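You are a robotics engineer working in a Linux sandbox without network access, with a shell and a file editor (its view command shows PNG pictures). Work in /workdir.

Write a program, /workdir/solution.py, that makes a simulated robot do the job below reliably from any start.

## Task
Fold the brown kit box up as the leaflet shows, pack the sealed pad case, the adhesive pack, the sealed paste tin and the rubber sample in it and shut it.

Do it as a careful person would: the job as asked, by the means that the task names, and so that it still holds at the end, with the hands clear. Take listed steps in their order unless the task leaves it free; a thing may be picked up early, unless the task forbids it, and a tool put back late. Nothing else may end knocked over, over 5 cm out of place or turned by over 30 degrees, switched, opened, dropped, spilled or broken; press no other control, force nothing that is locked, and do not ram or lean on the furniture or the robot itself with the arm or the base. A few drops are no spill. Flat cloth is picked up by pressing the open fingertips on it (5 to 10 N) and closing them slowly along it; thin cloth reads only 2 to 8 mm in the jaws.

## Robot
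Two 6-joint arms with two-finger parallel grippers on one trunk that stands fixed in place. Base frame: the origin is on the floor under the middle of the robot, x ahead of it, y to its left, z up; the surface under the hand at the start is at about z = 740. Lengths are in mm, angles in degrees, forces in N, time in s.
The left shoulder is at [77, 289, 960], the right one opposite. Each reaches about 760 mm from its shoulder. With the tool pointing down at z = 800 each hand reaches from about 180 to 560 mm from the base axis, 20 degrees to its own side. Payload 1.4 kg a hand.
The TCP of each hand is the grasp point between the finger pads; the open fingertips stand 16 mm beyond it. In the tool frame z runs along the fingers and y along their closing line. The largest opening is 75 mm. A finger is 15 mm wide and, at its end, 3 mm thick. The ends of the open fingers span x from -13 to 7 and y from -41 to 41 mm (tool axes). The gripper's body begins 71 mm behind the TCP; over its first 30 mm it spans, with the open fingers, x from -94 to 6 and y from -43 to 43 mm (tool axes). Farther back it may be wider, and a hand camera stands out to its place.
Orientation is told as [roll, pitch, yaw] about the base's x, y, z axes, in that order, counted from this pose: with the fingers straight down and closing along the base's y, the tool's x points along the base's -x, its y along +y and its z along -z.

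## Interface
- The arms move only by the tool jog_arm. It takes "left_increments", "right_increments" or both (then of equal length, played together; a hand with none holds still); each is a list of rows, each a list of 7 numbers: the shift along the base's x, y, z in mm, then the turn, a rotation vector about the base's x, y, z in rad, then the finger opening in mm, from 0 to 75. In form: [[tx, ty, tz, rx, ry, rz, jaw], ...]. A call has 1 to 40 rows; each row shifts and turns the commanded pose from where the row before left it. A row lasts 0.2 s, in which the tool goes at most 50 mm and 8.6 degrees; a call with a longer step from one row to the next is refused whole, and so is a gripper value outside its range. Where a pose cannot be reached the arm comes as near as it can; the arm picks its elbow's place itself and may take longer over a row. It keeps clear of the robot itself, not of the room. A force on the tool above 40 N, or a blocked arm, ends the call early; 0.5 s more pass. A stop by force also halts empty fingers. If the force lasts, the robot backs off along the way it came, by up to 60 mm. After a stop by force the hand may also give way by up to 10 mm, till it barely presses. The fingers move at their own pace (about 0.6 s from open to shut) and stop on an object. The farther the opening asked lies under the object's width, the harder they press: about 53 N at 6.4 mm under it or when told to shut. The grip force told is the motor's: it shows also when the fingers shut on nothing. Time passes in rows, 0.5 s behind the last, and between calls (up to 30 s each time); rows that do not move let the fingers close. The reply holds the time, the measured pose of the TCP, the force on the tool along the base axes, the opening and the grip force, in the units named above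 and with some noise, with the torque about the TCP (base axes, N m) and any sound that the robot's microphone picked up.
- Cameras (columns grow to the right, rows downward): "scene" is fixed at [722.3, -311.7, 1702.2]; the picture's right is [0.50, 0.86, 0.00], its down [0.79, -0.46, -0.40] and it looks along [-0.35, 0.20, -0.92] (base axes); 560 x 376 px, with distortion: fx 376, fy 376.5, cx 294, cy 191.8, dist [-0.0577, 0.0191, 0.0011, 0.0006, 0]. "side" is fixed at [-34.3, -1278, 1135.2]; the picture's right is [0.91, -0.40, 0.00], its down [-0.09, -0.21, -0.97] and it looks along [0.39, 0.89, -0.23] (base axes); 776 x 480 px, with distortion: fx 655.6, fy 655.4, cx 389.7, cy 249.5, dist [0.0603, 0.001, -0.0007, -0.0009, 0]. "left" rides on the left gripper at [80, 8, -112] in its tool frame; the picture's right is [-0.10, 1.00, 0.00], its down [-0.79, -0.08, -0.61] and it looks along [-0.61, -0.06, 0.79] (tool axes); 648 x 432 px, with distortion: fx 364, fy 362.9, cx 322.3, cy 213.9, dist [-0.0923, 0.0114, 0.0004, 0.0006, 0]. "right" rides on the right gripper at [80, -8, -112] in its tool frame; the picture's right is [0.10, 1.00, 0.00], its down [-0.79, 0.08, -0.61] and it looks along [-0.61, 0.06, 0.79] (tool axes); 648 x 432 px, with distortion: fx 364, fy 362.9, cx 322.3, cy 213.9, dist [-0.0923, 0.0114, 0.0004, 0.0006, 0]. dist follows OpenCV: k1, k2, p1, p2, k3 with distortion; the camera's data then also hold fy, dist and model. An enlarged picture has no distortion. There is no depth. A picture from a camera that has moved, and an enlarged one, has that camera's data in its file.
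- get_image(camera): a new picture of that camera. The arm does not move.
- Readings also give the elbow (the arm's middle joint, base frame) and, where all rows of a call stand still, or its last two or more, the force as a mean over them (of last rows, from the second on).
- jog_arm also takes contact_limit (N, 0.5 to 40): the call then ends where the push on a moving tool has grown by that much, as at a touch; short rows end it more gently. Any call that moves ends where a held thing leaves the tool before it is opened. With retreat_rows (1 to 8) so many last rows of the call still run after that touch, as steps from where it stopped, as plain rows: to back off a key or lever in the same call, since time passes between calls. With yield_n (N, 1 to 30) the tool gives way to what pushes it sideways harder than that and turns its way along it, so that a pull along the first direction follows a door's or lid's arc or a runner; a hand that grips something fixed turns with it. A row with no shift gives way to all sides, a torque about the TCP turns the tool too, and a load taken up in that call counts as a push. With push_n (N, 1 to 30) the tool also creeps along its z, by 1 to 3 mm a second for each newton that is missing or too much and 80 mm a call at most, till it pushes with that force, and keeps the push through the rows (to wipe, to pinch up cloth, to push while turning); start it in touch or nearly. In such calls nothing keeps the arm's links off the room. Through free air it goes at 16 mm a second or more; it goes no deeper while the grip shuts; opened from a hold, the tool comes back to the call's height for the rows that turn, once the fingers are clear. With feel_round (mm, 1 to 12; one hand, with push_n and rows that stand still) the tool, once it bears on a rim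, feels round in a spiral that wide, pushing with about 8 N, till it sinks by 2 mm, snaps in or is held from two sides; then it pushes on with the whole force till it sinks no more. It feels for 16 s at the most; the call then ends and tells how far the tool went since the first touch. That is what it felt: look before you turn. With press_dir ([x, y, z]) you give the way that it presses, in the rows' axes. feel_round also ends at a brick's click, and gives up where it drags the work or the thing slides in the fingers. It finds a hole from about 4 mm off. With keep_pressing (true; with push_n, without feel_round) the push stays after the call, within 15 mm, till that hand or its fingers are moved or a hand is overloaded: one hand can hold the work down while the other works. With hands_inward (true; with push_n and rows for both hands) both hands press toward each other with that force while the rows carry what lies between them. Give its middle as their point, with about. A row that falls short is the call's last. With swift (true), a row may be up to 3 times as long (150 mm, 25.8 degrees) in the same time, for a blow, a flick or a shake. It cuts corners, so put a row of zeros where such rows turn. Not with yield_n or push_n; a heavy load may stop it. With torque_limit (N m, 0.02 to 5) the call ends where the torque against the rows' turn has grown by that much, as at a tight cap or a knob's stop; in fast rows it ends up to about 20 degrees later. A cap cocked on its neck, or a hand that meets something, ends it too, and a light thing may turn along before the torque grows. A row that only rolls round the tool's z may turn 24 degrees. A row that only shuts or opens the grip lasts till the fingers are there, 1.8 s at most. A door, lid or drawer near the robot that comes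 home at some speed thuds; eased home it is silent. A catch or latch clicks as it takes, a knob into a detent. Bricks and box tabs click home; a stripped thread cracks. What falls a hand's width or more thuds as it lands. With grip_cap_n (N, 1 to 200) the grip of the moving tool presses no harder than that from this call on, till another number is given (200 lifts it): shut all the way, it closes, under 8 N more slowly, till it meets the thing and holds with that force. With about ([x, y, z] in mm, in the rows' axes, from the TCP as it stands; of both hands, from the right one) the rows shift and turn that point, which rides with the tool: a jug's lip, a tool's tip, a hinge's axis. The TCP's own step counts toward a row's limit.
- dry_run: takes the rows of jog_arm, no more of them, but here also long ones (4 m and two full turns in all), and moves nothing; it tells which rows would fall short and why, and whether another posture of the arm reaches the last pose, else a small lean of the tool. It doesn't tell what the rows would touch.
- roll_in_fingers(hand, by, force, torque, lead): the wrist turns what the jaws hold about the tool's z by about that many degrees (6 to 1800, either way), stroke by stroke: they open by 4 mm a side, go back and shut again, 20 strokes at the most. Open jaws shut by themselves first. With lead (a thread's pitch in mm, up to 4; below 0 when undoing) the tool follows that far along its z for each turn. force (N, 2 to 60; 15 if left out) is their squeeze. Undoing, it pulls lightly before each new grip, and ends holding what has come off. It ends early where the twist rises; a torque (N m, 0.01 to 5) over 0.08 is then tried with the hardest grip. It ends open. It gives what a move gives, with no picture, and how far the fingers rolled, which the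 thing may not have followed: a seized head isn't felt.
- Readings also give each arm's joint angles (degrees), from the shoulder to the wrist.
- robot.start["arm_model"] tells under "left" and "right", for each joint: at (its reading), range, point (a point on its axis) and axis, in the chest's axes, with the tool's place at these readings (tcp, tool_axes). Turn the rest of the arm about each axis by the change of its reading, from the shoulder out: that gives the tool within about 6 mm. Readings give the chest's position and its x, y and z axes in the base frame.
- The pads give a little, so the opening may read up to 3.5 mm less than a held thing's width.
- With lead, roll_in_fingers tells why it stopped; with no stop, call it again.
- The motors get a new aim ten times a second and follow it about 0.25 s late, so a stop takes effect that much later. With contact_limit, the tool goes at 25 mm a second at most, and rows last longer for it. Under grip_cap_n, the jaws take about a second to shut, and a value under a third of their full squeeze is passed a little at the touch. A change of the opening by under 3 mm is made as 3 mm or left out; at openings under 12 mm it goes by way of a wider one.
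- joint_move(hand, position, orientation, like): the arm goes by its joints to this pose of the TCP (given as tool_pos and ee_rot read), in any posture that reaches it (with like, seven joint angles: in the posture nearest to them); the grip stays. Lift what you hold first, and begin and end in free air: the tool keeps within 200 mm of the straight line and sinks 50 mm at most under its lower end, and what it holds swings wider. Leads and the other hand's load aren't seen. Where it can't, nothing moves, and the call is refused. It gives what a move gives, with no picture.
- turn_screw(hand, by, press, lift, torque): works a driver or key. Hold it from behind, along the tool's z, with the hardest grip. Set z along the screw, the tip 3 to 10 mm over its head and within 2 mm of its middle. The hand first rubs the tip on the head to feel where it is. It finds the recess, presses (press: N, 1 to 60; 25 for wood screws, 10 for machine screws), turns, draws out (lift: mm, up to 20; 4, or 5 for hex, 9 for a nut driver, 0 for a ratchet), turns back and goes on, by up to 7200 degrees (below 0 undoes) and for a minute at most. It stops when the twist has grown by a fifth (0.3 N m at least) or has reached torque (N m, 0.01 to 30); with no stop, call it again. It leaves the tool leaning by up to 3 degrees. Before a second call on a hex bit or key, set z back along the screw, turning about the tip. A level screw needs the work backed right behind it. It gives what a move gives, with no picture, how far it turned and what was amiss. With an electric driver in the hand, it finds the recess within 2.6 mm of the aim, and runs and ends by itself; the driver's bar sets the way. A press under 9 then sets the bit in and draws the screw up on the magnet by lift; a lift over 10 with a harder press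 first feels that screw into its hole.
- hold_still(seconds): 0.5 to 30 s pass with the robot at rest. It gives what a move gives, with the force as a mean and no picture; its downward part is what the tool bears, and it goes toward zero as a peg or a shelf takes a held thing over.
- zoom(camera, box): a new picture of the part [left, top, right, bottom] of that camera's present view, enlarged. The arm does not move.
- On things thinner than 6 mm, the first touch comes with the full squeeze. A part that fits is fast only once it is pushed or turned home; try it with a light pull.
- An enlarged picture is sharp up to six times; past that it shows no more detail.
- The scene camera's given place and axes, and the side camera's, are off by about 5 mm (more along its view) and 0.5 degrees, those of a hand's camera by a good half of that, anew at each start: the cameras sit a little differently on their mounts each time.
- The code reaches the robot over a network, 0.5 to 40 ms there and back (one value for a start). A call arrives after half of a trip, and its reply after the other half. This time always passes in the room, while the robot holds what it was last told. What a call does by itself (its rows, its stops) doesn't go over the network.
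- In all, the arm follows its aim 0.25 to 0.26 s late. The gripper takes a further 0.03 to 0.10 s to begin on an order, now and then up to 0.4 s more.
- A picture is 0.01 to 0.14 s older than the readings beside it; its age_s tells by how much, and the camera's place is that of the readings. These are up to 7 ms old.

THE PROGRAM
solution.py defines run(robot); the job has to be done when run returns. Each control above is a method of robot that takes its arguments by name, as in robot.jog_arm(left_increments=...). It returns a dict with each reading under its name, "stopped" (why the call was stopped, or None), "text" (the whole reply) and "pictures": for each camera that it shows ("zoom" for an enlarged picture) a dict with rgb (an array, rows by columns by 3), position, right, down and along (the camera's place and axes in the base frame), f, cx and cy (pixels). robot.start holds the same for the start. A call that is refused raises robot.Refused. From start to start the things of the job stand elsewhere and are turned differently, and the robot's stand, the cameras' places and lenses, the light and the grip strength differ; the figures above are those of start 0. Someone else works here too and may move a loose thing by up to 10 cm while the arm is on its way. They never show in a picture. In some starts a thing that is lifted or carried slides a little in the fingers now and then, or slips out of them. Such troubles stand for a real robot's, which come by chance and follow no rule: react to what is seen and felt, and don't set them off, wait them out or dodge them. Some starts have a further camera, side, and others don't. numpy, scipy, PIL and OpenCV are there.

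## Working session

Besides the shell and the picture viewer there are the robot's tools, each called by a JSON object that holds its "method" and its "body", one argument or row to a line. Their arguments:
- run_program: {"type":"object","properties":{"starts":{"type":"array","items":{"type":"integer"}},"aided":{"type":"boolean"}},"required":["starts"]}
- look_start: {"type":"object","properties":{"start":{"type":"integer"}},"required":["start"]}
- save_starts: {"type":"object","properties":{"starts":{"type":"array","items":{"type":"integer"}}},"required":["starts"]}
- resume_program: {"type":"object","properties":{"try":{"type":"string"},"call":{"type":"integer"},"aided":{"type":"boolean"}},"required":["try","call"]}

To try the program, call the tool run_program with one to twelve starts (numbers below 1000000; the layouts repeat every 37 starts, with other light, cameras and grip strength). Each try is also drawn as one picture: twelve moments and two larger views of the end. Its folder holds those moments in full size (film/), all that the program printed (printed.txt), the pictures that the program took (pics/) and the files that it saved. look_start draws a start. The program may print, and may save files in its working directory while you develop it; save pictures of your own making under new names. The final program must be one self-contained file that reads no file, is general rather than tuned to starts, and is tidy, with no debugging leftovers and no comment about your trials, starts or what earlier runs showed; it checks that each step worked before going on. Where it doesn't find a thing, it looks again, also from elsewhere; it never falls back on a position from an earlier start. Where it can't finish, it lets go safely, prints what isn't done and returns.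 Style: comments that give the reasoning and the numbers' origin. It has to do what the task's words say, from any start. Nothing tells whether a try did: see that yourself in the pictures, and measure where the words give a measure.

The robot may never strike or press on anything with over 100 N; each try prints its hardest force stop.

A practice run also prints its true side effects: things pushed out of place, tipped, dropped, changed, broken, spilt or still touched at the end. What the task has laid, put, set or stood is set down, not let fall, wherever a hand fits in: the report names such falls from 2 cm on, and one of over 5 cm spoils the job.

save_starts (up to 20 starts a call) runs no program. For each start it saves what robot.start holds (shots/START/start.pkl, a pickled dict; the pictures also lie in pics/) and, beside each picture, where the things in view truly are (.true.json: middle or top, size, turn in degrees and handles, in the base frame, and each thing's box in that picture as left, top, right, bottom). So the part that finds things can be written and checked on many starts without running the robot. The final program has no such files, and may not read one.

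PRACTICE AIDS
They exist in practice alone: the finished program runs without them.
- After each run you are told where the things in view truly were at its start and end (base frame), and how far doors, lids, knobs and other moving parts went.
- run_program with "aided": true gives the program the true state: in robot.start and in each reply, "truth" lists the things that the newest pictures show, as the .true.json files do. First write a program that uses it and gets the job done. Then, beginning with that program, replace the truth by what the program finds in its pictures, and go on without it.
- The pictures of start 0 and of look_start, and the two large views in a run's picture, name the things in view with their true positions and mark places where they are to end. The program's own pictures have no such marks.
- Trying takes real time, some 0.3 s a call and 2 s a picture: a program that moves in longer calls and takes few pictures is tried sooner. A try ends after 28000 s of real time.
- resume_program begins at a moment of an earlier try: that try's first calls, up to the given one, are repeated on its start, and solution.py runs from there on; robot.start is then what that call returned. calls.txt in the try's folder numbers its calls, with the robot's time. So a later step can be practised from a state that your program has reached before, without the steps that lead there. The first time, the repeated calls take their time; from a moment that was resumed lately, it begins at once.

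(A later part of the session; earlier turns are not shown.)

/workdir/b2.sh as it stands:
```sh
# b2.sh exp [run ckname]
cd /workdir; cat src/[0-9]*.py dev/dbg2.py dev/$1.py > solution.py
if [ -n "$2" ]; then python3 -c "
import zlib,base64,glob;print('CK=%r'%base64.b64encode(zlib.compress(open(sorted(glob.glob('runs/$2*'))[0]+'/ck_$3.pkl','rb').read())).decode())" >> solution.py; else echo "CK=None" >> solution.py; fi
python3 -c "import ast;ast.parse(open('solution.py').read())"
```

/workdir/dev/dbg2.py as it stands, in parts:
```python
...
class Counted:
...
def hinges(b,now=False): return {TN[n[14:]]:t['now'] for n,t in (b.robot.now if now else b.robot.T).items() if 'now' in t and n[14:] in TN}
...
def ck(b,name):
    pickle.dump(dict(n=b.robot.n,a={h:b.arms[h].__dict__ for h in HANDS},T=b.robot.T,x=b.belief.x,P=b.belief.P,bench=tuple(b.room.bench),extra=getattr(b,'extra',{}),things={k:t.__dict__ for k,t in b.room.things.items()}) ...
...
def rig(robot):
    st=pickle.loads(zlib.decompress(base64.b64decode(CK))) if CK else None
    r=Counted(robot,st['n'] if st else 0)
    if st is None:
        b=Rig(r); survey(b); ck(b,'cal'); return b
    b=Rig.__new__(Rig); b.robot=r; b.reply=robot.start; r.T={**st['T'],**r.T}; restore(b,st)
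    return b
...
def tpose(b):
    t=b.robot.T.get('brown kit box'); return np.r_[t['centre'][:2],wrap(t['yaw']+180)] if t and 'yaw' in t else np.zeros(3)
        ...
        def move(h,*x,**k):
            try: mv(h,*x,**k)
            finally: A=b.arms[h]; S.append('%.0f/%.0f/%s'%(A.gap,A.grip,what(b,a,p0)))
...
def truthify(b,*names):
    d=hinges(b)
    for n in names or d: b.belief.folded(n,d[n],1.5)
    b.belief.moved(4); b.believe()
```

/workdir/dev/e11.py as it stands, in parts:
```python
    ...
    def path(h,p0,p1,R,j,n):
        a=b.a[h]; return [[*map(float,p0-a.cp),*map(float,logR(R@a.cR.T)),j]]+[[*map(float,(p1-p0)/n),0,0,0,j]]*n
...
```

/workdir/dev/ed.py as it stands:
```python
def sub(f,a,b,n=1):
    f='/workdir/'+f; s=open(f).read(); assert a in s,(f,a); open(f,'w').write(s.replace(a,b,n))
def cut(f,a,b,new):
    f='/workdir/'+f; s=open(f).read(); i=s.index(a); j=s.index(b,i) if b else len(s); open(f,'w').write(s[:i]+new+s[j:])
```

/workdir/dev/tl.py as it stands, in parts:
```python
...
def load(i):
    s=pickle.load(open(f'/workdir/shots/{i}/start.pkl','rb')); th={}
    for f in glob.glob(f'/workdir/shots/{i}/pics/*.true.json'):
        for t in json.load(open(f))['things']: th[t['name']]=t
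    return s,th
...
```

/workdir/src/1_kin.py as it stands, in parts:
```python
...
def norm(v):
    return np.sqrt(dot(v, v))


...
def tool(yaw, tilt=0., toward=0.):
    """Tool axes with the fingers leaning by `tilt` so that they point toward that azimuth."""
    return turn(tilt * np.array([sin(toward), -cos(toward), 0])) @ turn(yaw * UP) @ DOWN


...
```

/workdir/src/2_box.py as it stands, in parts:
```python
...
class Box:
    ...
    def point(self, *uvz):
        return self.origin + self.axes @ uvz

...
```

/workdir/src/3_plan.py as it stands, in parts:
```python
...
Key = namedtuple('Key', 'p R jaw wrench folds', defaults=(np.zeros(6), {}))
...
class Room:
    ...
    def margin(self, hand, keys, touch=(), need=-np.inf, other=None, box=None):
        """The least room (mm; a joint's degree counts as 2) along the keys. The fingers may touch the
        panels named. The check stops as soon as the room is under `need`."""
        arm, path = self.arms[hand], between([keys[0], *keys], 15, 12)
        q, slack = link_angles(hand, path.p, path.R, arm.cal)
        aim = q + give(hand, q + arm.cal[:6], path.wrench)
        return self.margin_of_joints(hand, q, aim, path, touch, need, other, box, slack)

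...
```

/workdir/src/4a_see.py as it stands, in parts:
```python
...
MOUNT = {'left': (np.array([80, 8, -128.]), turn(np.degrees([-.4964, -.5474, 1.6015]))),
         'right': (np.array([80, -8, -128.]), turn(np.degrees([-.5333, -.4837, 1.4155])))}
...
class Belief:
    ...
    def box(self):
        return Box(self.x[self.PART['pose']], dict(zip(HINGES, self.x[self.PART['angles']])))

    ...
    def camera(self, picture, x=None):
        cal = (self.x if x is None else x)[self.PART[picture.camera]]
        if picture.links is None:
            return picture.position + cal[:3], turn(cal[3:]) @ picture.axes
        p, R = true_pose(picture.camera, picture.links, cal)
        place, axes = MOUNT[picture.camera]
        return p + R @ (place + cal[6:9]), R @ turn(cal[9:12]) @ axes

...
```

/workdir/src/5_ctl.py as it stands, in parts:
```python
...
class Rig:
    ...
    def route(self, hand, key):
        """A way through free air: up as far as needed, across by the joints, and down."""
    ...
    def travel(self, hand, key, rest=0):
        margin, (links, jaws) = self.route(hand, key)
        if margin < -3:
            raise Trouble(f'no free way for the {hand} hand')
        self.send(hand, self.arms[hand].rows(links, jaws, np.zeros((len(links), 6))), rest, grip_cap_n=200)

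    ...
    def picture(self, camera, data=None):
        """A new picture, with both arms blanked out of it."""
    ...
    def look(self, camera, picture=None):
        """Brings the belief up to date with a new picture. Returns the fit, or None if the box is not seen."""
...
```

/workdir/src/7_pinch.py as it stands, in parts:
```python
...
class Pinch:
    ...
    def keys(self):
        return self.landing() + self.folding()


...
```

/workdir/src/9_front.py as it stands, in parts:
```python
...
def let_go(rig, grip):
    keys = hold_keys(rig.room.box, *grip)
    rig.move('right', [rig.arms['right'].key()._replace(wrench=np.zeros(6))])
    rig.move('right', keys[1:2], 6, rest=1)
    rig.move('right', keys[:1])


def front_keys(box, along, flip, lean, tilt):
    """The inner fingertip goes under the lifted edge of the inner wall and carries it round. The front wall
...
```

```bash
cd /workdir; cat src/7_pinch.py src/8_ears.py dev/y6.py; cat runs/075*/printed.txt | tail -20; ls runs/075*/ runs/075*/pics | head -40
```

```text
# ---------------------------------------------------------------- folding with one hand
# A crease keeps about 0.56 of what it was bent beyond 11 degrees, and a few degrees more if it is held
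# there. So each panel is lifted a little, then stood up, and then bent far past the upright.

DEPTH = {'near': 52.8, 'far': 52.8, 'near wing': 44.8, 'far wing': 44.8, 'flap': 45., 'top': 60.}
SPAN = {'near': (0, -60, 60), 'far': (0, -60, 60), 'flap': (0, -55, 55), 'near wing': (0, -30, 30), 'far wing': (0, -30, 30),
        'top': (-50, 50)}    # the inner wall is taken by a tab
GOAL = {'near': 140, 'far': 140, 'near wing': 170, 'far wing': 170, 'flap': 178}
PRESS = 19.    # as much as the arm gives at full stretch without counting as blocked
LIFTED = 12.5    # from this angle on an edge stands high enough for a fingertip to get a hold
LEVEL = -3.    # this roll puts the outer fingertip on the bench while the inner one is on the card


def spring_back(angle):
    return .56 * max(angle - 11, 0)


def crease_moment(angle):
    """What a crease as long as a side wall's asks for: 3 N mm for each degree that it would spring back."""
    return 3 * (angle - spring_back(angle))


class Pinch:
    """A hand astride a crease. Places are (outward, up) from the crease. The inner fingertip,
    the anchor, pins the card; a roll of the hand lifts the outer one."""

    inset, press, clearance = 7., PRESS, 11.
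    rolls = 40, 34, 28, 22

    def __init__(self, box, name, hand, along, flip, roll):
        origin, self.axis = box.crease(name)
        self.origin = (origin + along * self.axis) * [1, 1, 0] + (TABLE + CARD / 2) * UP
        self.out = cross(UP, self.axis)
        self.name, self.hand, self.flip, self.roll = name, hand, flip, roll
        self.depth, self.start = DEPTH[name], max(box.angles[name], 0)
        self.touch = name, PANELS[name].parent, 'floor', 'inner', name + ' front ear', name + ' back ear'

    def span(self, roll, inset, angle):
        """The opening at which the outer finger just touches the panel."""
        if angle - roll <= 90:
            return inset * cos(roll) + self.depth * cos(angle - roll) + CARD / 2 * (sin(angle - roll) - sin(roll))
        return (inset * sin(angle) + CARD / 2 * (1 - cos(angle))) / sin(angle - roll)

    def key(self, roll, anchor, gap, angle, press=0., moment=0., jaw=None):
        """`press` bears on the anchor, and `moment` turns about it as the fold does."""
        closing = cos(roll) * self.out + sin(roll) * UP
        y, z = self.flip * closing, sin(roll) * self.out - cos(roll) * UP
        p = self.origin + anchor[0] * self.out + anchor[1] * UP + gap / 2 * closing
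        wrench = wrench_at(-press * UP, -gap / 2 * closing) + np.r_[0, 0, 0, moment * self.axis]
        return Key(p, np.stack([cross(y, z), y, z], 1), gap if jaw is None else jaw, wrench, {self.name: angle})

    def landing(self):
        """Hover, come close, touch and press. On a flat panel the outer fingertip takes a share of the
        push at first, so that it is sure to reach the bench."""
        wide = min(75, self.span(LEVEL, self.inset, self.start) + self.clearance)
        stages = ((25 + self.depth * sin(self.start), 0, 0), (4, 0, 0), (-2, 1, .5), (0, .6 * self.press, .3), (0, self.press, .12))
        return [self.key(LEVEL, (-self.inset, CARD / 2 + height), wide, self.start, press, -share * press * wide * (self.start < 20))
                for height, press, share in stages]

    def leaving(self, roll, inset, angle):
        return [self.key(turned, (-inset, CARD / 2 + height), 75, angle, press)
                for turned, height, press in ((roll, 0, 3), (roll / 2, 8, 0), (0, 22 + self.depth * sin(angle), 0))]

    def keys(self):
        return self.landing() + self.folding()


class Lift(Pinch):
    """The pad catches a flat panel's cut edge by only a millimetre, and creeps off it within seconds.
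    With the anchor right on the crease the opening stays the same, so the roll can be quick."""

    inset, squeeze = 3., 13

    def folding(self):
        gap = self.span(LEVEL, 0, self.start)
        return [self.key(roll, (0, CARD / 2), gap, self.start + roll - LEVEL, self.press - max(roll, 0) / 7,
                         2 * (roll - LEVEL) if roll > LEVEL else -.12 * self.press * gap, gap - 1.4)
                for roll in np.linspace(LEVEL, self.roll, 5)]

    def work(self, rig):
        arm, keys = rig.arms[self.hand], self.folding()
        arm.jaw = 0
        rig.move(self.hand, [keys[0]._replace(jaw=0)], 3, rest=5, grip_cap_n=self.squeeze)
        arm.jaw = arm.gap - .8
        keys = [key._replace(jaw=arm.jaw) for key in keys]
        rig.belief.folded(self.name, max(self.start, 10), 7)
        rig.move(self.hand, keys[1:], 14, rest=2, grip_cap_n=200)
        rig.move(self.hand, keys[2:3], 10)
        rig.move(self.hand, self.leaving(self.roll / 2, 3, 18))


class Climb(Pinch):
    """Once the edge stands 10 mm high, it sticks on the outer pad as the fingers shut, and the inner
    fingertip slides up the panel's face: the panel ends upright between the pads. Rolled further, it
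    bends with the bench holding the rest of the blank down. From there on the outer fingertip alone
    presses it down, as it no longer slips on that slope."""

    press = 10.
    rolls = 55, 50, 45, 40, 34

    def __init__(self, box, name, hand, along, flip, roll):
        super().__init__(box, name, hand, along, flip, min(roll, GOAL[name] - 90))
        self.goal = GOAL[name] if roll >= 40 and PANELS[name].parent == 'lid' else 90 + self.roll

    def landing(self):
        height = self.depth * sin(self.start) - 15
        if height < 5:
            return super().landing()
        return [self.key(0, (self.depth * cos(self.start) / 2 - 30, height + above), 60, self.start) for above in (40, 0, 0)]

    def on_face(self, angle, radius, side):
        return np.array([cos(angle), sin(angle)]) * radius + side * CARD / 2 * np.array([sin(angle), -cos(angle)])

    def clamped(self, roll, radius, press):
        angle = 90 + roll
        return self.key(roll, self.on_face(angle, radius, -1), CARD, angle, press,
                        crease_moment(angle) * (press > 0) - press * radius * sin(roll), 0)

    def pressing(self, angle, radius, gap, share=1.):
        """The push slants inward as far as the bench's friction (0.3) allows."""
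        tip = self.on_face(angle, radius, 1)
        roll = np.interp(angle, [90 + self.roll, 175], [self.roll, -4])
        down = share * crease_moment(angle) / (.3 * tip[1] - tip[0])
        key = self.key(roll, tip - gap * np.array([cos(roll), sin(roll)]), gap, angle, jaw=gap * (gap > CARD))
        return key._replace(wrench=wrench_at(-down * (UP + .3 * sin(angle) * self.out), self.flip * gap / 2 * key.R[:, 1]))

    def folding(self, radius=32.):
        keys = [self.clamped(roll, radius, 3) for roll in np.linspace(0, self.roll, 4)]
        if self.goal > 90 + self.roll:
            angles = np.linspace(90 + self.roll, self.goal, 6)
            keys += [self.pressing(angle, radius, gap) for angle, gap in zip(angles, (CARD, 8, 13, 17, 21, 21))]
            keys.append(self.pressing(self.goal, radius, keys[-1].jaw, 1.5))
        return keys

    def work(self, rig):
        arm = rig.arms[self.hand]
        rig.belief.folded(self.name, (self.start + 45) / 2, 20)
        arm.jaw = 0
        if arm.wrench.any():
            rig.move(self.hand, [self.key(-2, (-1, CARD / 2), 24, self.start, self.press, jaw=0)], rest=2)
        else:
            rig.move(self.hand, [self.clamped(0, self.depth - 15, 0)], 4, rest=3)
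        for _ in range(2):    # the edge has carried the hand up, and does so further as the push eases
            radius = (arm.pose()[0] - self.origin) @ UP
            rig.move(self.hand, [self.clamped(-2, radius, 3)], 8)
        if not 1 < arm.gap < 4:
            raise Stopped(f'the {self.name} panel was not caught')
        radius = (arm.pose()[0] - self.origin) @ UP
        keys, hoped = self.folding(radius), spring_back(self.goal) + 9
        rig.belief.folded(self.name, hoped - 20, 20)
        rig.move(self.hand, keys[:4], 8)
        if keys[4:]:
            rig.move(self.hand, keys[4:], 14)
        rig.wait(6)
        rig.belief.folded(self.name, hoped, 7)
        upright = self.clamped(0, radius, 0)
        if keys[4:]:
            back = [self.pressing(angle, radius, keys[-1].jaw, share) for angle, share in ((self.goal, .8), (90 + self.roll, .4))]
            rig.move(self.hand, back + [self.key(0, (-20, radius), 36, hoped)], 8)
        else:
            rig.move(self.hand, [upright], 10)
        rig.move(self.hand, [Key(upright.p + 8 * self.out, upright.R, 60)], 6, rest=1)
        rig.move(self.hand, [Key(upright.p + 8 * self.out + (75 - radius) * UP, upright.R, 60)])


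def plan_pinch(room, box, floor, kind, name):
    def margin_of(grip, need):
        pinch = kind(box, name, *grip)
        return min(pinch.origin[0] - room.bench.edge - 6,
                   room.margin(pinch.hand, pinch.keys(), pinch.touch, need, box=box, other=room.parked(OTHER[pinch.hand])))

    grips = product(HANDS if name == 'top' else ['right'], SPAN[name], (1, -1), kind.rolls)
    return best([((kind.rolls[0] - grip[3]) / 3 + abs(grip[1]) / 50, grip) for grip in grips], margin_of, floor)


def arrive(rig, hand, key):
    """Goes to a pose over the work and looks from there, which takes out what is left of the arm's
    error. False if the box no longer lies where the move was planned for."""
    planned = rig.room.box
    rig.park(OTHER[hand])
    rig.travel(hand, key, 1)
    return rig.look(hand) is not None and norm(rig.room.box.local(key.p) - planned.local(key.p)) < 15


def pinch(rig, kind, name, grip):
    hand = grip[0]
    if arrive(rig, hand, kind(rig.room.box, name, *grip).landing()[0]):
        action = kind(rig.room.box, name, *grip)
        try:
            rig.move(hand, action.landing()[1:2], rest=1)
            rig.settle(hand)
            rig.move(hand, action.landing()[2:], 4)
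            action.work(rig)
        except Stopped as stop:
            print(stop)
            rig.escape(hand)
            rig.belief.moved(8)
        rig.belief.moved(9)
    inspect(rig, hand, name)


def wall_keys(box, name, along, flip, lean):
    """Over a standing wall, astride it, and shut on it. A wall that leans out is pulled upright."""
    origin, axis = box.crease(name)
    out = cross(UP, axis)
    R = turn(lean * out) @ np.stack([-flip * axis, flip * out, -UP], 1)
    p = origin + along * axis + 32 * UP
    return [Key(p + 12 * out + 45 * UP, R, 75), Key(p + 12 * out, R, 75), Key(p + 4 * out, R, 30), Key(p, R, 0)]


def plan_shift(room, goal):
    def margin_of(grip, need):
        touch = grip[0], grip[0] + ' front ear', grip[0] + ' back ear', 'top', 'inner'
        return min(room.margin('right', wall_keys(box, *grip), touch, need, box=box, other=room.parked('left'))
                   for box in (room.box, Box(goal, room.box.angles)))

    walls = [name for name in ('near', 'far') if room.box.angles[name] > 50]
    return best([(abs(grip[1]) / 50 + abs(grip[3]) / 5, grip)
                 for grip in product(walls, (0, -50, 50), (1, -1), (0, 20, -20))], margin_of)[0]


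def shift(rig, goal, grip):
    """Takes the box by a standing wall and slides it."""
    room, arm, planned = rig.room, rig.arms['right'], rig.room.box
    if arrive(rig, 'right', wall_keys(planned, *grip)[0]):
        keys = wall_keys(room.box, *grip)
        try:
            rig.move('right', keys[1:2])
            rig.move('right', keys[2:], 4, rest=3)
            if 1 < arm.gap < 5:
                keys = wall_keys(Box(goal, room.box.angles), *grip)
                rig.belief.moved(0, (goal + planned.pose) / 2)
                rig.move('right', keys[3:], 6, rest=1)
                rig.belief.moved(0, goal)
            rig.move('right', keys[1:2], 6, rest=1, grip_cap_n=200)
            rig.move('right', keys[:1])
        except Stopped as stop:
            print(stop)
            rig.escape('right')
            rig.belief.moved(25)
        rig.belief.moved(8)
        rig.belief.folded(grip[0], planned.angles[grip[0]], 3)
    inspect(rig, 'right')


def make_room(rig, planner, *task, good=-1.):
    """A plan for the task. If there is no good one, the box is first slid to where there is."""
    room = rig.room
    for _ in range(3):
        plan, score = planner(room, room.box, -np.inf, *task)
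        move, score = None, score + 3
        if plan is not None and score - 3 > good:
            break
        costs = [(norm((pose - room.box.pose) * [1, 1, 2]) / 50 + abs(pose[2]) / 6, pose) for pose in room.places()]
        for cost, pose in sorted(costs, key=lambda place: place[0]):
            there, gain = planner(room, Box(pose, room.box.angles), score + cost, *task)
            grip = there and plan_shift(room, pose)
            if grip:
                move, score = (pose, grip), gain - cost
        if move is None:
            break
        shift(rig, *move)
        good = -12
    else:
        plan = planner(room, room.box, -np.inf, *task)[0]
    if plan is None:
        raise Trouble(f'no room for the hands ({task[-1]})')
    return plan


def raise_panel(rig, name, enough):
    """Pinches a panel, in whichever way its angle allows, until it stays at the angle wanted."""
    for _ in range(14):
        angle = rig.room.box.angles[name]
        if angle >= enough:
            return
        kind = Lift if angle < LIFTED else Climb
        pinch(rig, kind, name, make_room(rig, plan_pinch, kind, name))
    raise Trouble(f'the {name} panel does not stay up')


def raise_sides(rig):
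    """The wall with more room comes first; the box can then be slid by it to make room for the other."""
    room = rig.room
    for name in sorted(('far', 'near'), key=lambda name: -min(plan_pinch(room, room.box, -99, kind, name)[1] for kind in (Lift, Climb))
                       - 4 * (name == 'far')):
        raise_panel(rig, name, 56)


# ---------------------------------------------------------------- the ears

EARS = [name for name in HINGES if name.endswith(' ear')]


def ear_keys(box, name, hand, flip, lead):
    """Over an ear, astride it, shut on it, turned round its crease to 150 degrees (it keeps about 82),
    and off it. The shutting fingers may already bend it by `lead`. The hand presses the side wall
    down along its whole length, so that the box does not turn along."""
    wall, (s, t), start = PANELS[name].parent, np.sign(PANELS[name].pivot[:2]), box.angles[name]

    def place(lean, angle, height):
        R, origin = box.folded({wall: lean, name: angle}).frames()[name]
        return origin + R @ [s * (91.5 + height), t * (83.3 + 44 + 4 * flip), CARD / 2], R

    def key(angle, jaw, press=0.):
        p, R = place(89, angle, 29)
        x, z = flip * t * R[:, 1], -s * R[:, 0]
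        return Key(p, np.stack([x, cross(z, x), z], 1), jaw, wrench_at(-press * UP, box.crease(wall)[0] - p), {name: angle})

    first, last = key(start + lead, 0), key(80, 40)
    astride = Key(place(box.angles[wall], start, 40)[0] * [1, 1, 0] + first.p[2] * UP, first.R, 50)
    return ([astride._replace(p=astride.p + 45 * UP), astride, first]
            + [key(angle, 0, 10) for angle in np.linspace(start + lead, 150, 8)]
            + [key(angle, 0, press) for angle, press in ((125, 7), (100, 5), (80, 0))] + [last, last._replace(p=last.p + 50 * UP)])


def plan_ear(room, box, floor, name):
    def margin_of(grip, need):
        return room.margin(grip[0], ear_keys(box, name, *grip), (name, PANELS[name].parent), need, room.parked(OTHER[grip[0]]), box)

    return best([(grip[2] / 10 + (grip[0] == 'left'), grip) for grip in product(HANDS, (1, -1), (0, 15, 30))], margin_of, floor)


def fold_ear(rig, name, grip):
    hand, wall = grip[0], PANELS[name].parent
    if arrive(rig, hand, ear_keys(rig.room.box, name, *grip)[0]):
        keys = ear_keys(rig.room.box, name, *grip)
        try:
            rig.move(hand, keys[1:2])
            rig.move(hand, keys[2:3], 4, rest=3)
            if rig.arms[hand].gap < 1:
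                raise Stopped(f'the {name} was not caught')
            rig.belief.folded(name, 80, 12)
            rig.move(hand, keys[3:11], 14)
            rig.wait(3)
            rig.move(hand, keys[11:14], 14)
            rig.move(hand, keys[14:15], rest=2)
            rig.move(hand, keys[15:])
        except Stopped as stop:
            print(stop)
            rig.escape(hand)
        rig.belief.moved(10)
        rig.belief.folded(wall, rig.room.box.angles[wall], 3)
    inspect(rig, hand, name, sure=3)


def fold_ears(rig):
    """The ear with most room goes first, so that the box is slid as seldom as can be."""
    room = rig.room
    for _ in range(10):
        left = [name for name in EARS if room.box.angles[name] < 66]
        if not left:
            return
        name = max(left, key=lambda name: plan_ear(room, room.box, -99, name)[1])
        fold_ear(rig, name, make_room(rig, plan_ear, name))
    raise Trouble('the ears do not stay folded in')
def run(robot):
    b=rig(robot)
    if 'ears' not in b.extra:
        b.look('scene'); raise_sides(b)
        for n in ('far','near'): raise_panel(b,n,77)
        ck(b,'sides'); raise_panel(b,'top',LIFTED); ck(b,'walls'); fold_ears(b); print(ang(b)); b.extra['ears']=1; ck(b,'ears')
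    grip,pin=(-30, 1, -15, 42), ('far', 0, 1, 0); print(grip,pin)
    print(hold(b,pin)); b.travel('left',front_keys(b.room.box,*grip)[0],1); b.look('left')
    keys=front_keys(b.room.box,*grip); A=b.arms['left']; p0=tpose(b)
    for i,k in enumerate(keys[1:]):
        try: b.move('left',[k],6,rest=1 if i<7 else 15 if i==10 else 3)
        except Stopped as e: print(e); break
        p,R=A.pose(); i>2 and print(i+1,hs(b,'front','top','inner','near','far','near front ear','far front ear'),'A',b.room.box.local(p-R[:,1]*grip[1]*A.gap/2).round(),'err',(b.room.box.axes.T@(p-k.p)).round(),'g%.0f/%.0f'%(A.gap,A.grip),(tpose(b)-p0).any()*(tpose(b)-p0))
        if i in(8,10,13): zoom_at(b,'scene',b.room.box.point(0,90,30),150)
    let_go(b,pin); b.park('left'); print(ang(b)); ck(b,'front'); zoom_at(b,'scene',b.room.box.point(0,50,30),150)
5 25,33,5,80,86,80,76 A [-31. 141.  38.] err [-1. -3. -3.] g0/40 [-2. -4.  1.]
6 56,27,4,80,87,81,86 A [-31. 115.  64.] err [-1. -8.  2.] g0/41 [-3. -5.  1.]
7 84,26,3,78,87,88,89 A [-32.  81.  72.] err [-2. -5.  2.] g15/0 [-3. -5.  1.]
8 91,40,9,78,87,97,91 A [-32.  70.  66.] err [-2. -7.  0.] g30/1 [-3. -5.  1.]
9 90,70,11,84,87,104,93 A [-33.  68.  55.] err [-3. -4. -3.] g34/4 [-3. -5.  1.]
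left hand: stopped in row 27 (left hand): the arm was blocked; the commanded pose is now t
10 87,83,7,87,88,97,90 A [-30.  70.  55.] err [-0. -3.  2.] g34/1 [-3. -5.  1.]
11 87,78,6,86,87,94,91 A [-30.  69.  58.] err [-1. -1. -2.] g34/2 [-3. -5.  1.]
12 91,74,6,87,87,97,96 A [-35.  48.  62.] err [-5. -5. -5.] g40/0 [-3. -6.  2.]
13 88,76,82,88,88,89,89 A [-38.  63.  22.] err [ -8.  12. -25.] g37/2 [-2. -3.  1.]
14 88,76,83,88,88,90,90 A [-40.  57.   9.] err [-11.  -3. -24.] g28/2 [-1. -3.  1.]
15 89,76,95,88,88,90,90 A [-40.  65.   8.] err [-10.  -6. -19.] g18/6 [ 0. -4.  2.]
left hand: stopped in row 3 (left hand): the held thing left the tool; the commanded pose 
16 90,70,110,88,88,90,90 A [-37.  74.  10.] err [ -7.  -5. -15.] g9/9 [ 1. -4.  1.]
17 90,70,110,88,88,90,90 A [-37.  75.  10.] err [ -7.  -4. -15.] g9/24 [ 1. -3.  1.]
18 88,65,87,88,88,89,89 A [-32.  59.  24.] err [-2. -4. -1.] g40/1 [ 2. -2.  0.]
19 52,48,62,81,87,83,85 A [-31.  64.  81.] err [-1.  1. -4.] g40/0 [ 2. -3.  0.]
front=51 top=48 inner=62 near=81 nfe=83 nbe=73 far=82 ffe=82 fbe=80
CK front 247
runs/075_start33/:
calls.txt
ck_front.pkl
film
film.png
pics
printed.txt
solution.py

runs/075_start33/pics:
267_left.json
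267_left.png
294_scene.json
294_scene.png
```

View /workdir/start0/pics/000_scene.png

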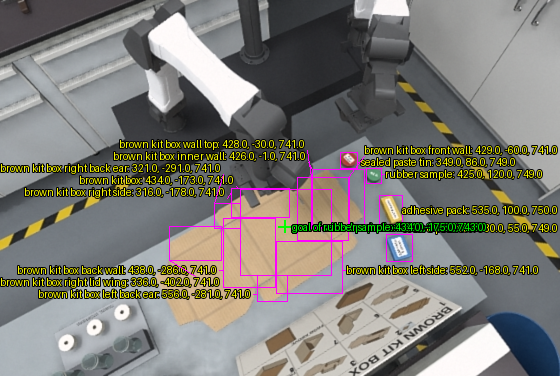

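```bash
cd /workdir; python3 - <<'E'
import json,glob
f=sorted(glob.glob('shots/33/pics/*scene*.true.json'))[0]
d=json.load(open(f))
L=d if isinstance(d,list) else d.get('things',d)
for t in L:
    if any(k in t['name'] for k in ('front wall','wall top','inner wall','lid flap','kit box lid')) or t['name']=='brown kit box' or 'goal' in t['name']: print(t)
E
ls old pics | head -30
```

```text
{'name': 'brown kit box', 'centre': [395.0, -208.0, 741.0], 'size': [183.0, 173.0, 3.0], 'yaw': 160.0, 'tilt': 0, 'foot_top_z': [740.0, 743.0], 'box': [239, 211, 314, 281]}
{'name': 'brown kit box front wall', 'centre': [434.0, -102.0, 741.0], 'moves': 'turns', 'axis': [0.94, -0.34, 0.0], 'pivot': [425.0, -127.0, 741.0], 'now': -0.0, 'shut_open': [90.0, 0.0], 'box': [296, 205, 331, 261]}
{'name': 'brown kit box wall top', 'centre': [445.0, -74.0, 741.0], 'moves': 'turns', 'axis': [0.94, -0.34, 0.0], 'pivot': [443.0, -77.0, 741.0], 'now': -0.0, 'shut_open': [90.0, 0.0], 'box': [312, 207, 333, 255]}
{'name': 'brown kit box inner wall', 'centre': [455.0, -46.0, 741.0], 'handles': [[461.0, -29.0, 741.0]], 'moves': 'turns', 'axis': [0.94, -0.34, 0.0], 'pivot': [446.0, -71.0, 741.0], 'now': -0.0, 'shut_open': [90.0, 0.0], 'box': [315, 197, 349, 254]}
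old:
5_old.py
6_job.py
src_0140

pics:
```

```bash
cd /workdir; for r in 062 063 064 067; do echo == $r; tail -22 runs/${r}*/printed.txt | cut -c1-170; done; grep -n "def front_keys" -A32 runs/063*/solution.py | cut -c1-200
```

```text
== 062
ear ffe ('right', 1, 30) | 49/0/-1,82,y0 2/53/24,88,y5 2/53/142,90,y5 2/53/75,87,y6 40/0/74,82,y6 40/0/74,82,y6 => 74,82,y6 d -3 -8 6 t359
ear nbe ('right', -1, 15) | 50/0/-1,80,y0 2/53/8,90,y7 2/53/142,92,y7 2/53/74,90,y7 40/0/73,81,y7 40/0/73,81,y7 => 73,81,y7 d -9 13 7 t383
top=18 near=81 nfe=80 nbe=73 far=82 ffe=74 fbe=80
CK ears 215
(-30, 1, -15, 42) ('far', 0, 1, 0)
True
4 12,29,5,80,88,80,74 A [-25. 169.  42.] err [ 5. -7.  8.] g0/41 [ 0. -4.  1.]
5 24,38,8,80,86,80,76 A [-29. 150.  65.] err [ 1. -4. -2.] g12/0 [ 0. -5.  1.]
6 43,44,10,80,87,80,83 A [-29. 119.  88.] err [ 0. -1. -1.] g45/0 [ 0. -5.  1.]
7 80,39,8,78,87,87,88 A [-30.  66.  94.] err [-0. -4.  1.] g65/0 [ 0. -5.  1.]
8 90,40,12,79,87,97,91 A [-30.  47.  84.] err [ 1. -6.  3.] g62/1 [ 0. -5.  1.]
9 88,71,24,86,87,100,90 A [-29.  41.  55.] err [ 1. -3. -3.] g53/2 [ 0. -5.  1.]
10 88,73,71,88,87,89,89 A [-32.  51.  23.] err [ -2.   3. -15.] g43/1 [ 0. -5.  1.]
11 89,73,84,88,88,90,90 A [-31.  57.  18.] err [-2. -7. -7.] g26/4 [ 0. -4.  1.]
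12 90,70,102,88,88,91,91 A [-31.  66.  19.] err [ -1. -10.  -6.] g14/8 [ 0. -5.  1.]
13 90,70,110,88,88,90,90 A [-31.  71.  19.] err [-1. -7. -7.] g9/53 [ 0. -6.  1.]
14 90,70,110,88,88,90,90 A [-32.  72.  16.] err [-2. -6. -9.] g9/53 [ 0. -6.  1.]
15 90,70,110,88,88,90,90 A [-31.  72.  17.] err [-1. -6. -8.] g8/53 [ 0. -6.  1.]
16 88,57,91,87,87,89,89 A [-29.  52.  23.] err [  1. -11.  -4.] g40/1 [ 0. -5.  1.]
17 51,39,63,81,87,84,85 A [-31.  61.  82.] err [-1. -2. -4.] g40/0 [ 1. -5.  1.]
front=51 top=39 inner=63 near=81 nfe=84 nbe=73 far=82 ffe=82 fbe=80
CK front 247
== 063
10 3,86,2,80,87,80,77 A [-40. 113.   1.] err [-10.  45. -49.] g26/6 [ 0. -3.  1.]
left hand: left hand out of reach, approached as far as the arm can: row 1 (row 1: the arm would meet the other arm; short by 6.0 mm and 1.0 degrees)
Traceback (most recent call last):
  File "solution.py", line 1650, in run
    let_go(b,pin); b.park('left'); print(ang(b)); ck(b,'front'); zoom_at(b,'scene',b.room.box.point(0,50,30),150)
    ~~~~~~^^^^^^^
  File "solution.py", line 1497, in let_go
    rig.move('right', [rig.arms['right'].key()._replace(wrench=np.zeros(6))])
    ~~~~~~~~^^^^^^^^^^^^^^^^^^^^^^^^^^^^^^^^^^^^^^^^^^^^^^^^^^^^^^^^^^^^^^^^^
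  File "solution.py", line 910, in move
    self.send(hand, arm.rows(links, path.jaw, path.wrench), rest, **settings)
    ~~~~~~~~~^^^^^^^^^^^^^^^^^^^^^^^^^^^^^^^^^^^^^^^^^^^^^^^^^^^^^^^^^^^^^^^^
  File "solution.py", line 1586, in _s
    try: _send(b,h,*a,**k)
         ~~~~~^^^^^^^^^^^^
  File "solution.py", line 903, in send
    raise Stopped(f"{hand} hand: {self.reply['stopped'] or short[0]}")
<run_path>.Stopped: right hand: right hand out of reach, approached as far as the arm can: row 1 (row 1: the arm would meet the other arm; short by 9.0 mm and 1.0 degrees
== 064
(-30, 1, -15, 42) ('far', 0, 1, 0)
True
4 12,30,6,80,89,80,75 A [-25. 167.  44.] err [ 5. -8. 10.] g0/40 [ 0. -4.  1.]
5 22,39,9,80,87,80,76 A [-29. 151.  64.] err [ 1. -3. -2.] g12/0 [ 0. -4.  1.]
6 17,44,5,80,87,80,77 A [-30. 119.  88.] err [ 0. -1. -1.] g46/1 [ 0. -5.  1.]
7 19,53,6,80,87,80,77 A [-25.  86.  79.] err [  3.  18. -13.] g64/2 [ 0. -5.  1.]
8 21,37,2,80,88,80,77 A [-38.  78.  40.] err [ -9.  32. -34.] g50/2 [ -1. -11.   3.]
9 17,38,4,80,87,78,77 A [-46.  86.  22.] err [-17.  29. -40.] g36/1 [ -1. -12.   3.]
10 18,41,4,80,87,78,77 A [-53.  98.  11.] err [-23.  30. -45.] g22/2 [ -2. -12.   3.]
11 16,58,6,80,87,78,78 A [-54. 104.   9.] err [-25.  37. -43.] g23/12 [ -2. -11.   3.]
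12 29,67,3,80,86,78,79 A [-53.  97.  16.] err [-24.  27. -27.] g21/22 [ -2. -12.   2.]
13 36,62,1,80,87,78,81 A [-52.  99.  23.] err [-22.  24. -14.] g15/29 [ -2. -12.   2.]
14 55,45,-2,79,87,80,85 A [-52.  95.  35.] err [-22.  15.  -1.] g7/53 [ -2. -12.   2.]
15 81,11,-3,78,87,87,89 A [-50.  77.  45.] err [-20.  -5.   9.] g3/53 [ -2. -12.   2.]
16 58,30,-0,78,87,84,86 A [-34.  63.  45.] err [-4.  0.  8.] g40/0 [ -2. -12.   2.]
17 54,35,1,78,87,84,85 A [-32.  65.  91.] err [-2.  2. -6.] g40/0 [ -2. -11.   2.]
front=38 top=33 near=78 nfe=84 nbe=73 far=82 ffe=82 fbe=80
CK front 247
== 067
1 0,18,0,80,87,80,74 A [-31. 205.  11.] err [-1. -3.  0.] g0/41 F5 [0. 0. 0.]
2 -0,18,1,80,87,80,74 A [-31. 192.   7.] err [-1.  2. -2.] g0/40 F6 [0. 0. 0.]
3 10,37,9,80,87,80,74 A [-25. 154.  20.] err [ 5. -6. 10.] g0/41 F7 [ 0. -2.  0.]
4 17,36,8,80,88,80,75 A [-25. 150.  35.] err [ 5. -8.  7.] g0/40 F6 [ 0. -2.  0.]
5 24,33,6,80,86,80,76 A [-31. 144.  44.] err [-1. -2. -4.] g0/41 F7 [-2. -3.  1.]
6 58,28,5,79,87,81,86 A [-31. 114.  70.] err [-0. -7.  2.] g15/0 F5 [-3. -4.  1.]
7 85,28,4,78,87,88,89 A [-31.  77.  79.] err [-1. -6.  2.] g31/0 F6 [-3. -4.  1.]
8 90,40,12,79,87,97,91 A [-30.  62.  72.] err [-0. -6.  3.] g34/1 F11 [-3. -4.  1.]
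9 91,63,19,84,87,103,93 A [-32.  59.  58.] err [-2. -4.  0.] g28/4 F13 [-3. -4.  1.]
10 89,76,93,88,88,90,90 A [-41.  71.  18.] err [-11.   8. -33.] g25/3 F6 [-2. -2.  0.]
11 89,72,99,88,88,90,90 A [-47.  67.   4.] err [-17.  -3. -37.] g18/3 F12 [-2. -2.  0.]
left hand: stopped in row 3 (left hand): the held thing left the tool; the commanded pose is now the measured one
front=90 top=69 inner=111 near=88 nfe=85 nbe=73 far=82 ffe=90 fbe=80
CK front 238
1502:def front_keys(box, along, flip, lean, tilt):
1503-    """The inner fingertip goes under the lifted edge of the inner wall and carries it round. The front wall
1504-    has the longer lever and rises first. Then the other finger comes behind it, and the two roll the inner
1505-    wall over the ears and squeeze it home."""
1506-    u, v = box.axes[:, 0], box.axes[:, 1]
1507-    start = box.angles['top'] + box.angles['inner']
1508-
1509-    def key(front, top, inner, radius, roll, gap, force, outward=0., inward=0., off=0.):
1510-        folds = {'front': front, 'top': top, 'inner': inner}
1511-        R, t = box.folded(folds).frames()['inner']
1512-        tip = t + R @ [along, PANELS['inner'].pivot[1] + radius, -off]
1513-        turned = turn(-roll * u) @ turn(lean * v)
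1514-        y, z = turned @ v, -turned @ UP
1515-        return Key(tip + gap / 2 * y, np.stack([flip * cross(y, z), flip * y, z], 1), gap,
1516-                   wrench_at(R @ [0, outward, force], -gap / 2 * y) + wrench_at(-inward * v, gap / 2 * y), folds)
1517-
1518-    def level(ahead, height, push=0.):
1519-        first = key(0, start, 0, 0, tilt, 0, 0)
1520-        return first._replace(p=box.point(along, 139.5 + 57.2 * cos(start) + ahead, height), wrench=wrench_at(-push * v))
1521-
1522-    under = -57.2 * sin(start) * sin(tilt) / cos(tilt)
1523-    keys = [level(45, 65), level(8, 20), level(under + 8, 3), level(under - 6, 4, 2.5)]
1524-    #                               front top inner radius roll gap force outward inward off
1525-    keys += [key(*row) for row in ((8, start + 12, 6, 37, tilt, 0, 3, 0, 1.5, 5), (30, start + 14, 6, 35, tilt, 12, 2.5, 0, 1, 2),
1526-                                   (55, start + 18, 5, 24, tilt, 35, 2.5, -1.5, 0, 2), (85, start + 20, 4, 14, 30, 45, 3, -1.5, 0, 1),
1527-                                   (89, 55, 6, 12, 25, 42, 9), (89, 80, 10, 12, 15, 32, 16),
1528-                                   (89, 92, 15, 12, 8, 25, 21, 0, 3), (89, 92, 55, 14, 0, 18, 20, 8, 20), (89, 90, 88, 18, 0, 11, 18, 12, 22))]
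1529-    shut = keys[-1]._replace(jaw=0, wrench=wrench_at(-3 * v - 15 * UP))
1530-    free = Key(shut.p, shut.R, 40, folds=shut.folds)
1531-    return keys + [shut, shut._replace(wrench=wrench_at(-3 * v - 3 * UP)), free, free._replace(p=free.p + 60 * UP)]
1532-
1533-
1534-def plan_front(room, box, floor, name):
```

```bash
cd /workdir
cat > dev/z1.py <<'E'
def mv(b,h,ks,*a,**k):
    for _ in range(3):
        try: return b.move(h,ks,*a,**k)
        except Stopped as e:
            print(str(e)[:70])
            if 'held thing' not in str(e): return
def closeview(b,h,P,want,n=1500):
    """pose whose camera sees P from about direction `want` (from P to camera)"""
    rg=np.random.default_rng(0); arm=b.arms[h]; place,axes=MOUNT[h]; out=[]
    for dx,dy,z,spin,tilt,side in rg.uniform([-150,-200,0,-180,0,0],[150,50,150,180,45,360],(n*4,6)):
        p=P+[dx,dy,z]; R=tool(spin,tilt,side); c=p+R@place; C=(P-c)@(R@axes)
        if C[2]<50 or abs(C[0]/C[2])>.6 or not -.45<C[1]/C[2]<.1: continue
        d=norm(c-P); out.append((d+600*(1-(c-P)@want/d),Key(p,R,75)))
    for s,k in sorted(out,key=lambda o:o[0]):
        if b.room.margin(h,[k],need=6)>6 and b.route(h,k)[0]>0: print('view',round(s)); return k
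def hz(b,h,P,half):
    pic=b.picture(h); eye,axes=b.belief.camera(pic); C=(P-eye)@axes; u,v=364*C[:2]/C[2]+[322,214]; w=half*364/C[2]
    b.robot.zoom(camera=h,box=[float(u-w),float(v-w*2/3),float(u+w),float(v+w*2/3)])
def H(b): d=hinges(b); return ','.join('%.1f'%d[k] for k in ('front','top','inner','near','far'))
def run(robot):
    b=rig(robot)
    grip,pin=(-30, 1, -15, 42), ('far', 0, 1, 0); keys=front_keys(b.room.box,*grip); A=b.arms['left']; p0=tpose(b)
    for i,k in enumerate(keys[1:18]):
        mv(b,'left',[k],6,rest=25 if i==9 else 1 if i<8 else 3)
        i>11 and print(i+1,H(b))
    let_go(b,pin); truthify(b); box=b.room.box; P=box.point(50,80,3)
    w=box.axes@[0,-.7,.7]; b.travel('right',closeview(b,'right',P,w),2); b.look('right'); box=b.room.box
    hz(b,'right',box.point(50,80,3),35); hz(b,'right',box.point(60,80,30),60); print(H(b)); ck(b,'sq')
E
sh b2.sh z1 066 held; sed -n 1,40p src/4a_see.py
```

```text
# ---------------------------------------------------------------- seeing the box

# A hand camera's place (from the tip) and axes in the tool frame, from the task's figures.
MOUNT = {'left': (np.array([80, 8, -128.]), turn(np.degrees([-.4964, -.5474, 1.6015]))),
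         'right': (np.array([80, -8, -128.]), turn(np.degrees([-.5333, -.4837, 1.4155])))}
CARD_TAN = .42    # card is this much redder than the grey bench, as log(R/B), under any colour cast


class Picture:
    """A picture without its distortion. `links` are the arm's angles if the camera rides on one."""

    def __init__(self, camera, data):
        self.camera, self.links = camera, None
        self.position = np.array(data['position'], float)
        self.axes = Rotation.from_matrix(np.stack([data['right'], data['down'], data['along']], 1)).as_matrix()
        self.f, self.centre = .94 * data['f'], np.array([data['cx'], data['cy']])
        lens, ideal = (np.array([[fx, 0, data['cx']], [0, fy, data['cy']], [0, 0, 1.]])
                       for fx, fy in ((data['f'], data.get('fy', data['f'])), (self.f, self.f)))
        height, width = data['rgb'].shape[:2]
        x, y = cv2.initUndistortRectifyMap(lens, np.array(data.get('dist', [0.] * 5), float), None, ideal,
                                           (width, height), cv2.CV_32FC1)
        rgb = cv2.remap(data['rgb'].astype(np.float32), x, y, cv2.INTER_LINEAR, borderMode=cv2.BORDER_REPLICATE)
        self.logs = np.log(cv2.GaussianBlur(rgb, (0, 0), .8) + 12)
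        self.tan, self.light = self.logs[..., 0] - self.logs[..., 2], self.logs.mean(-1)
        self.free = ((x > 1) & (y > 1) & (x < width - 2) & (y < height - 2)).astype(np.float32)

    def pixels(self, points, eye, axes):
        seen = (points - eye) @ axes
        return (self.f * seen[..., :2] / np.maximum(seen[..., 2:], 1) + self.centre).clip(-9e3, 9e3).astype(np.float32)

    def hide(self, balls, radii, eye, axes):
        """Blanks out what these balls cover."""
        depth = (balls - eye) @ axes[:, 2]
        for pixel, radius, z, reach in zip(self.pixels(balls, eye, axes), radii, depth, norm(balls - eye)):
            if z > radius + 12 and reach < 1.7 * z:
                cv2.circle(self.free, tuple(int(c) for c in pixel), int(self.f * radius * reach / z ** 2), 0, -1)
```

{"method": "resume_program", "body": {
  "try": "066_start33",
  "call": 222,
  "aided": true
}}

```text
start 33: the program crashed; ended at 441 s after 22 calls; force stops 0; side effects: kit box front is still touched; kit box inner is still touched; picture: runs/076_start33/film.png
truly, at the start (base frame, mm): brown kit box middle [395.0, -208.0, 741.0], turned 160.0 degrees; sealed pad case middle [507.0, 35.0, 749.0], turned 76.0 degrees; brown kit box inside top [395.0, -210.0, 743.0], turned 160.0 degrees; adhesive pack middle [636.0, 83.0, 750.0], turned -141.0 degrees; sealed paste tin middle [348.0, 70.0, 749.0], turned -6.0 degrees; rubber sample middle [280.0, 130.0, 749.0], turned 110.0 degrees; brown kit box right side middle [284.0, -168.0, 741.0], turned to -0.0 degrees (shut 90.0, open 0.0); brown kit box front wall middle [434.0, -102.0, 741.0], turned to -0.0 degrees (shut 90.0, open 0.0); brown kit box right front ear middle [323.0, -62.0, 741.0],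 turned to -0.0 degrees (shut 90.0, open 0.0); brown kit box wall top middle [445.0, -74.0, 741.0], turned to -0.0 degrees (shut 90.0, open 0.0); brown kit box back wall middle [357.0, -315.0, 741.0], turned to -0.0 degrees (shut 90.0, open 0.0); brown kit box inner wall middle [455.0, -46.0, 741.0], turned to -0.0 degrees (shut 90.0, open 0.0); brown kit box right back ear middle [246.0, -273.0, 741.0], turned to 0.0 degrees (shut 90.0, open 0.0); brown kit box left side middle [506.0, -249.0, 741.0], turned to 0.0 degrees (shut 90.0, open 0.0); brown kit box left front ear middle [545.0, -143.0, 741.0], turned to -0.0 degrees (shut 90.0, open 0.0); brown kit box left back ear middle [468.0, -354.0, 741.0], turned to 0.0 degrees (shut 90.0, open 0.0)
truly, at the end (base frame, mm): brown kit box middle [379.0, -196.0, 742.0], turned 171.0 degrees; sealed pad case middle [507.0, 35.0, 749.0], turned 76.0 degrees; brown kit box inside top [379.0, -198.0, 743.0], turned 171.0 degrees; adhesive pack middle [636.0, 83.0, 750.0], turned -141.0 degrees; sealed paste tin middle [348.0, 70.0, 749.0], turned -6.0 degrees; rubber sample middle [280.0, 130.0, 749.0], turned 110.0 degrees; brown kit box right front ear middle [330.0, -104.0, 770.0], turned to 89.6 degrees (shut 90.0, open 0.0); brown kit box front wall middle [393.0, -111.0, 769.0], turned to 90.0 degrees (shut 90.0, open 0.0); brown kit box inner wall middle [392.0, -117.0, 771.0], turned to 107.3 degrees (shut 90.0, open 0.0); brown kit box wall top middle [392.0, -114.0, 797.0], turned to 72.9 degrees (shut 90.0, open 0.0); brown kit box left front ear middle [455.0, -124.0, 770.0], turned to 89.6 degrees (shut 90.0, open 0.0); brown kit box right side middle [288.0, -181.0, 769.0], turned to 88.5 degrees (shut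 90.0, open 0.0); brown kit box left side middle [470.0, -211.0, 769.0], turned to 88.5 degrees (shut 90.0, open 0.0); brown kit box right back ear middle [301.0, -276.0, 769.0], turned to 72.9 degrees (shut 90.0, open 0.0); brown kit box left back ear middle [427.0, -293.0, 769.0], turned to 79.8 degrees (shut 90.0, open 0.0); brown kit box back wall middle [361.0, -308.0, 742.0], turned to 0.3 degrees (shut 90.0, open 0.0)
truly, parts that move: brown kit box right side turns from 90 (shut) to 0 (open) degrees: -0 at the start, -0 to 88.5 on the way, 88.5 at the end; brown kit box front wall turns from 90 (shut) to 0 (open) degrees: -0 at the start, -0 to 90.6 on the way, 90 at the end; brown kit box right front ear turns from 90 (shut) to 0 (open) degrees: -0 at the start, -0 to 104.5 on the way, 89.6 at the end; brown kit box wall top turns from 90 (shut) to 0 (open) degrees: -0 at the start, -0 to 85.1 on the way, 72.9 at the end; brown kit box back wall turns from 90 (shut) to 0 (open) degrees: -0 at the start, -0.1 to 0.5 on the way, 0.3 at the end; brown kit box inner wall turns from 90 (shut) to 0 (open) degrees: -0 at the start, -0 to 109.3 on the way, 107.3 at the end; brown kit box right back ear turns from 90 (shut) to 0 (open) degrees: 0 at the start, 0 to 72.9 on the way, 72.9 at the end; brown kit box left side turns from 90 (shut) to 0 (open) degrees: 0 at the start, 0 to 88.5 on the way, 88.5 at the end
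left hand: stopped in row 27 (left hand): the arm was blocked; the com
13 88.2,76.3,76.4,87.9,87.7
14 88.5,76.9,81.7,88.1,87.9
15 89.2,75.9,93.9,88.3,88.1
left hand: stopped in row 3 (left hand): the held thing left the tool;
16 89.9,69.4,109.3,88.3,88.2
17 89.9,72.6,107.5,88.4,88.4
view 209
Traceback (most recent call last):
  File "solution.py", line 1663, in run
    w=box.axes@[0,-.7,.7]; b.travel('right',closeview(b,'right',P,w),2); b.look('right'); box=b.room.box
                           ~~~~~~~~^^^^^^^^^^^^^^^^^^^^^^^^^^^^^^^^^^^^
  File "solution.py", line 966, in travel
    self.send(hand, self.arms[hand].rows(links, jaws, np.zeros((len(links), 6))), rest, grip_cap_n=200)
    ~~~~~~~~~^^^^^^^^^^^^^^^^^^^^^^^^^^^^^^^^^^^^^^^^^^^^^^^^^^^^^^^^^^^^^^^^^^^^^^^^^^^^^^^^^^^^^^^^^^
  File "solution.py", line 1587, in _s
    try: _send(b,h,*a,**k)
         ~~~~~^^^^^^^^^^^^
  File "solution.py", line 903, in send
    raise Stopped(f"{hand} hand: {self.reply['stopped'] or short[0]}")
<run_path>.Stopped: right hand: right hand out of reach, approached as far as the arm can: row 8 (row 8: joint 4 at its end (1 is at the shoulder); short by 9.0 mm and 1.0 degrees)
```

```bash
cd /workdir; python3 - <<'E'
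import sys; sys.path.insert(0,'dev')
from ed import *
sub('dev/z1.py',"if b.room.margin(h,[k],need=6)>6 and b.route(h,k)[0]>0","if b.room.margin(h,[k],need=15)>15 and b.route(h,k)[0]>8")
sub('dev/z1.py',"let_go(b,pin); truthify(b);","let_go(b,pin); truthify(b); ck(b,'sq0');")
E
sh b2.sh z1 066 held
```

```text
(no output)
```

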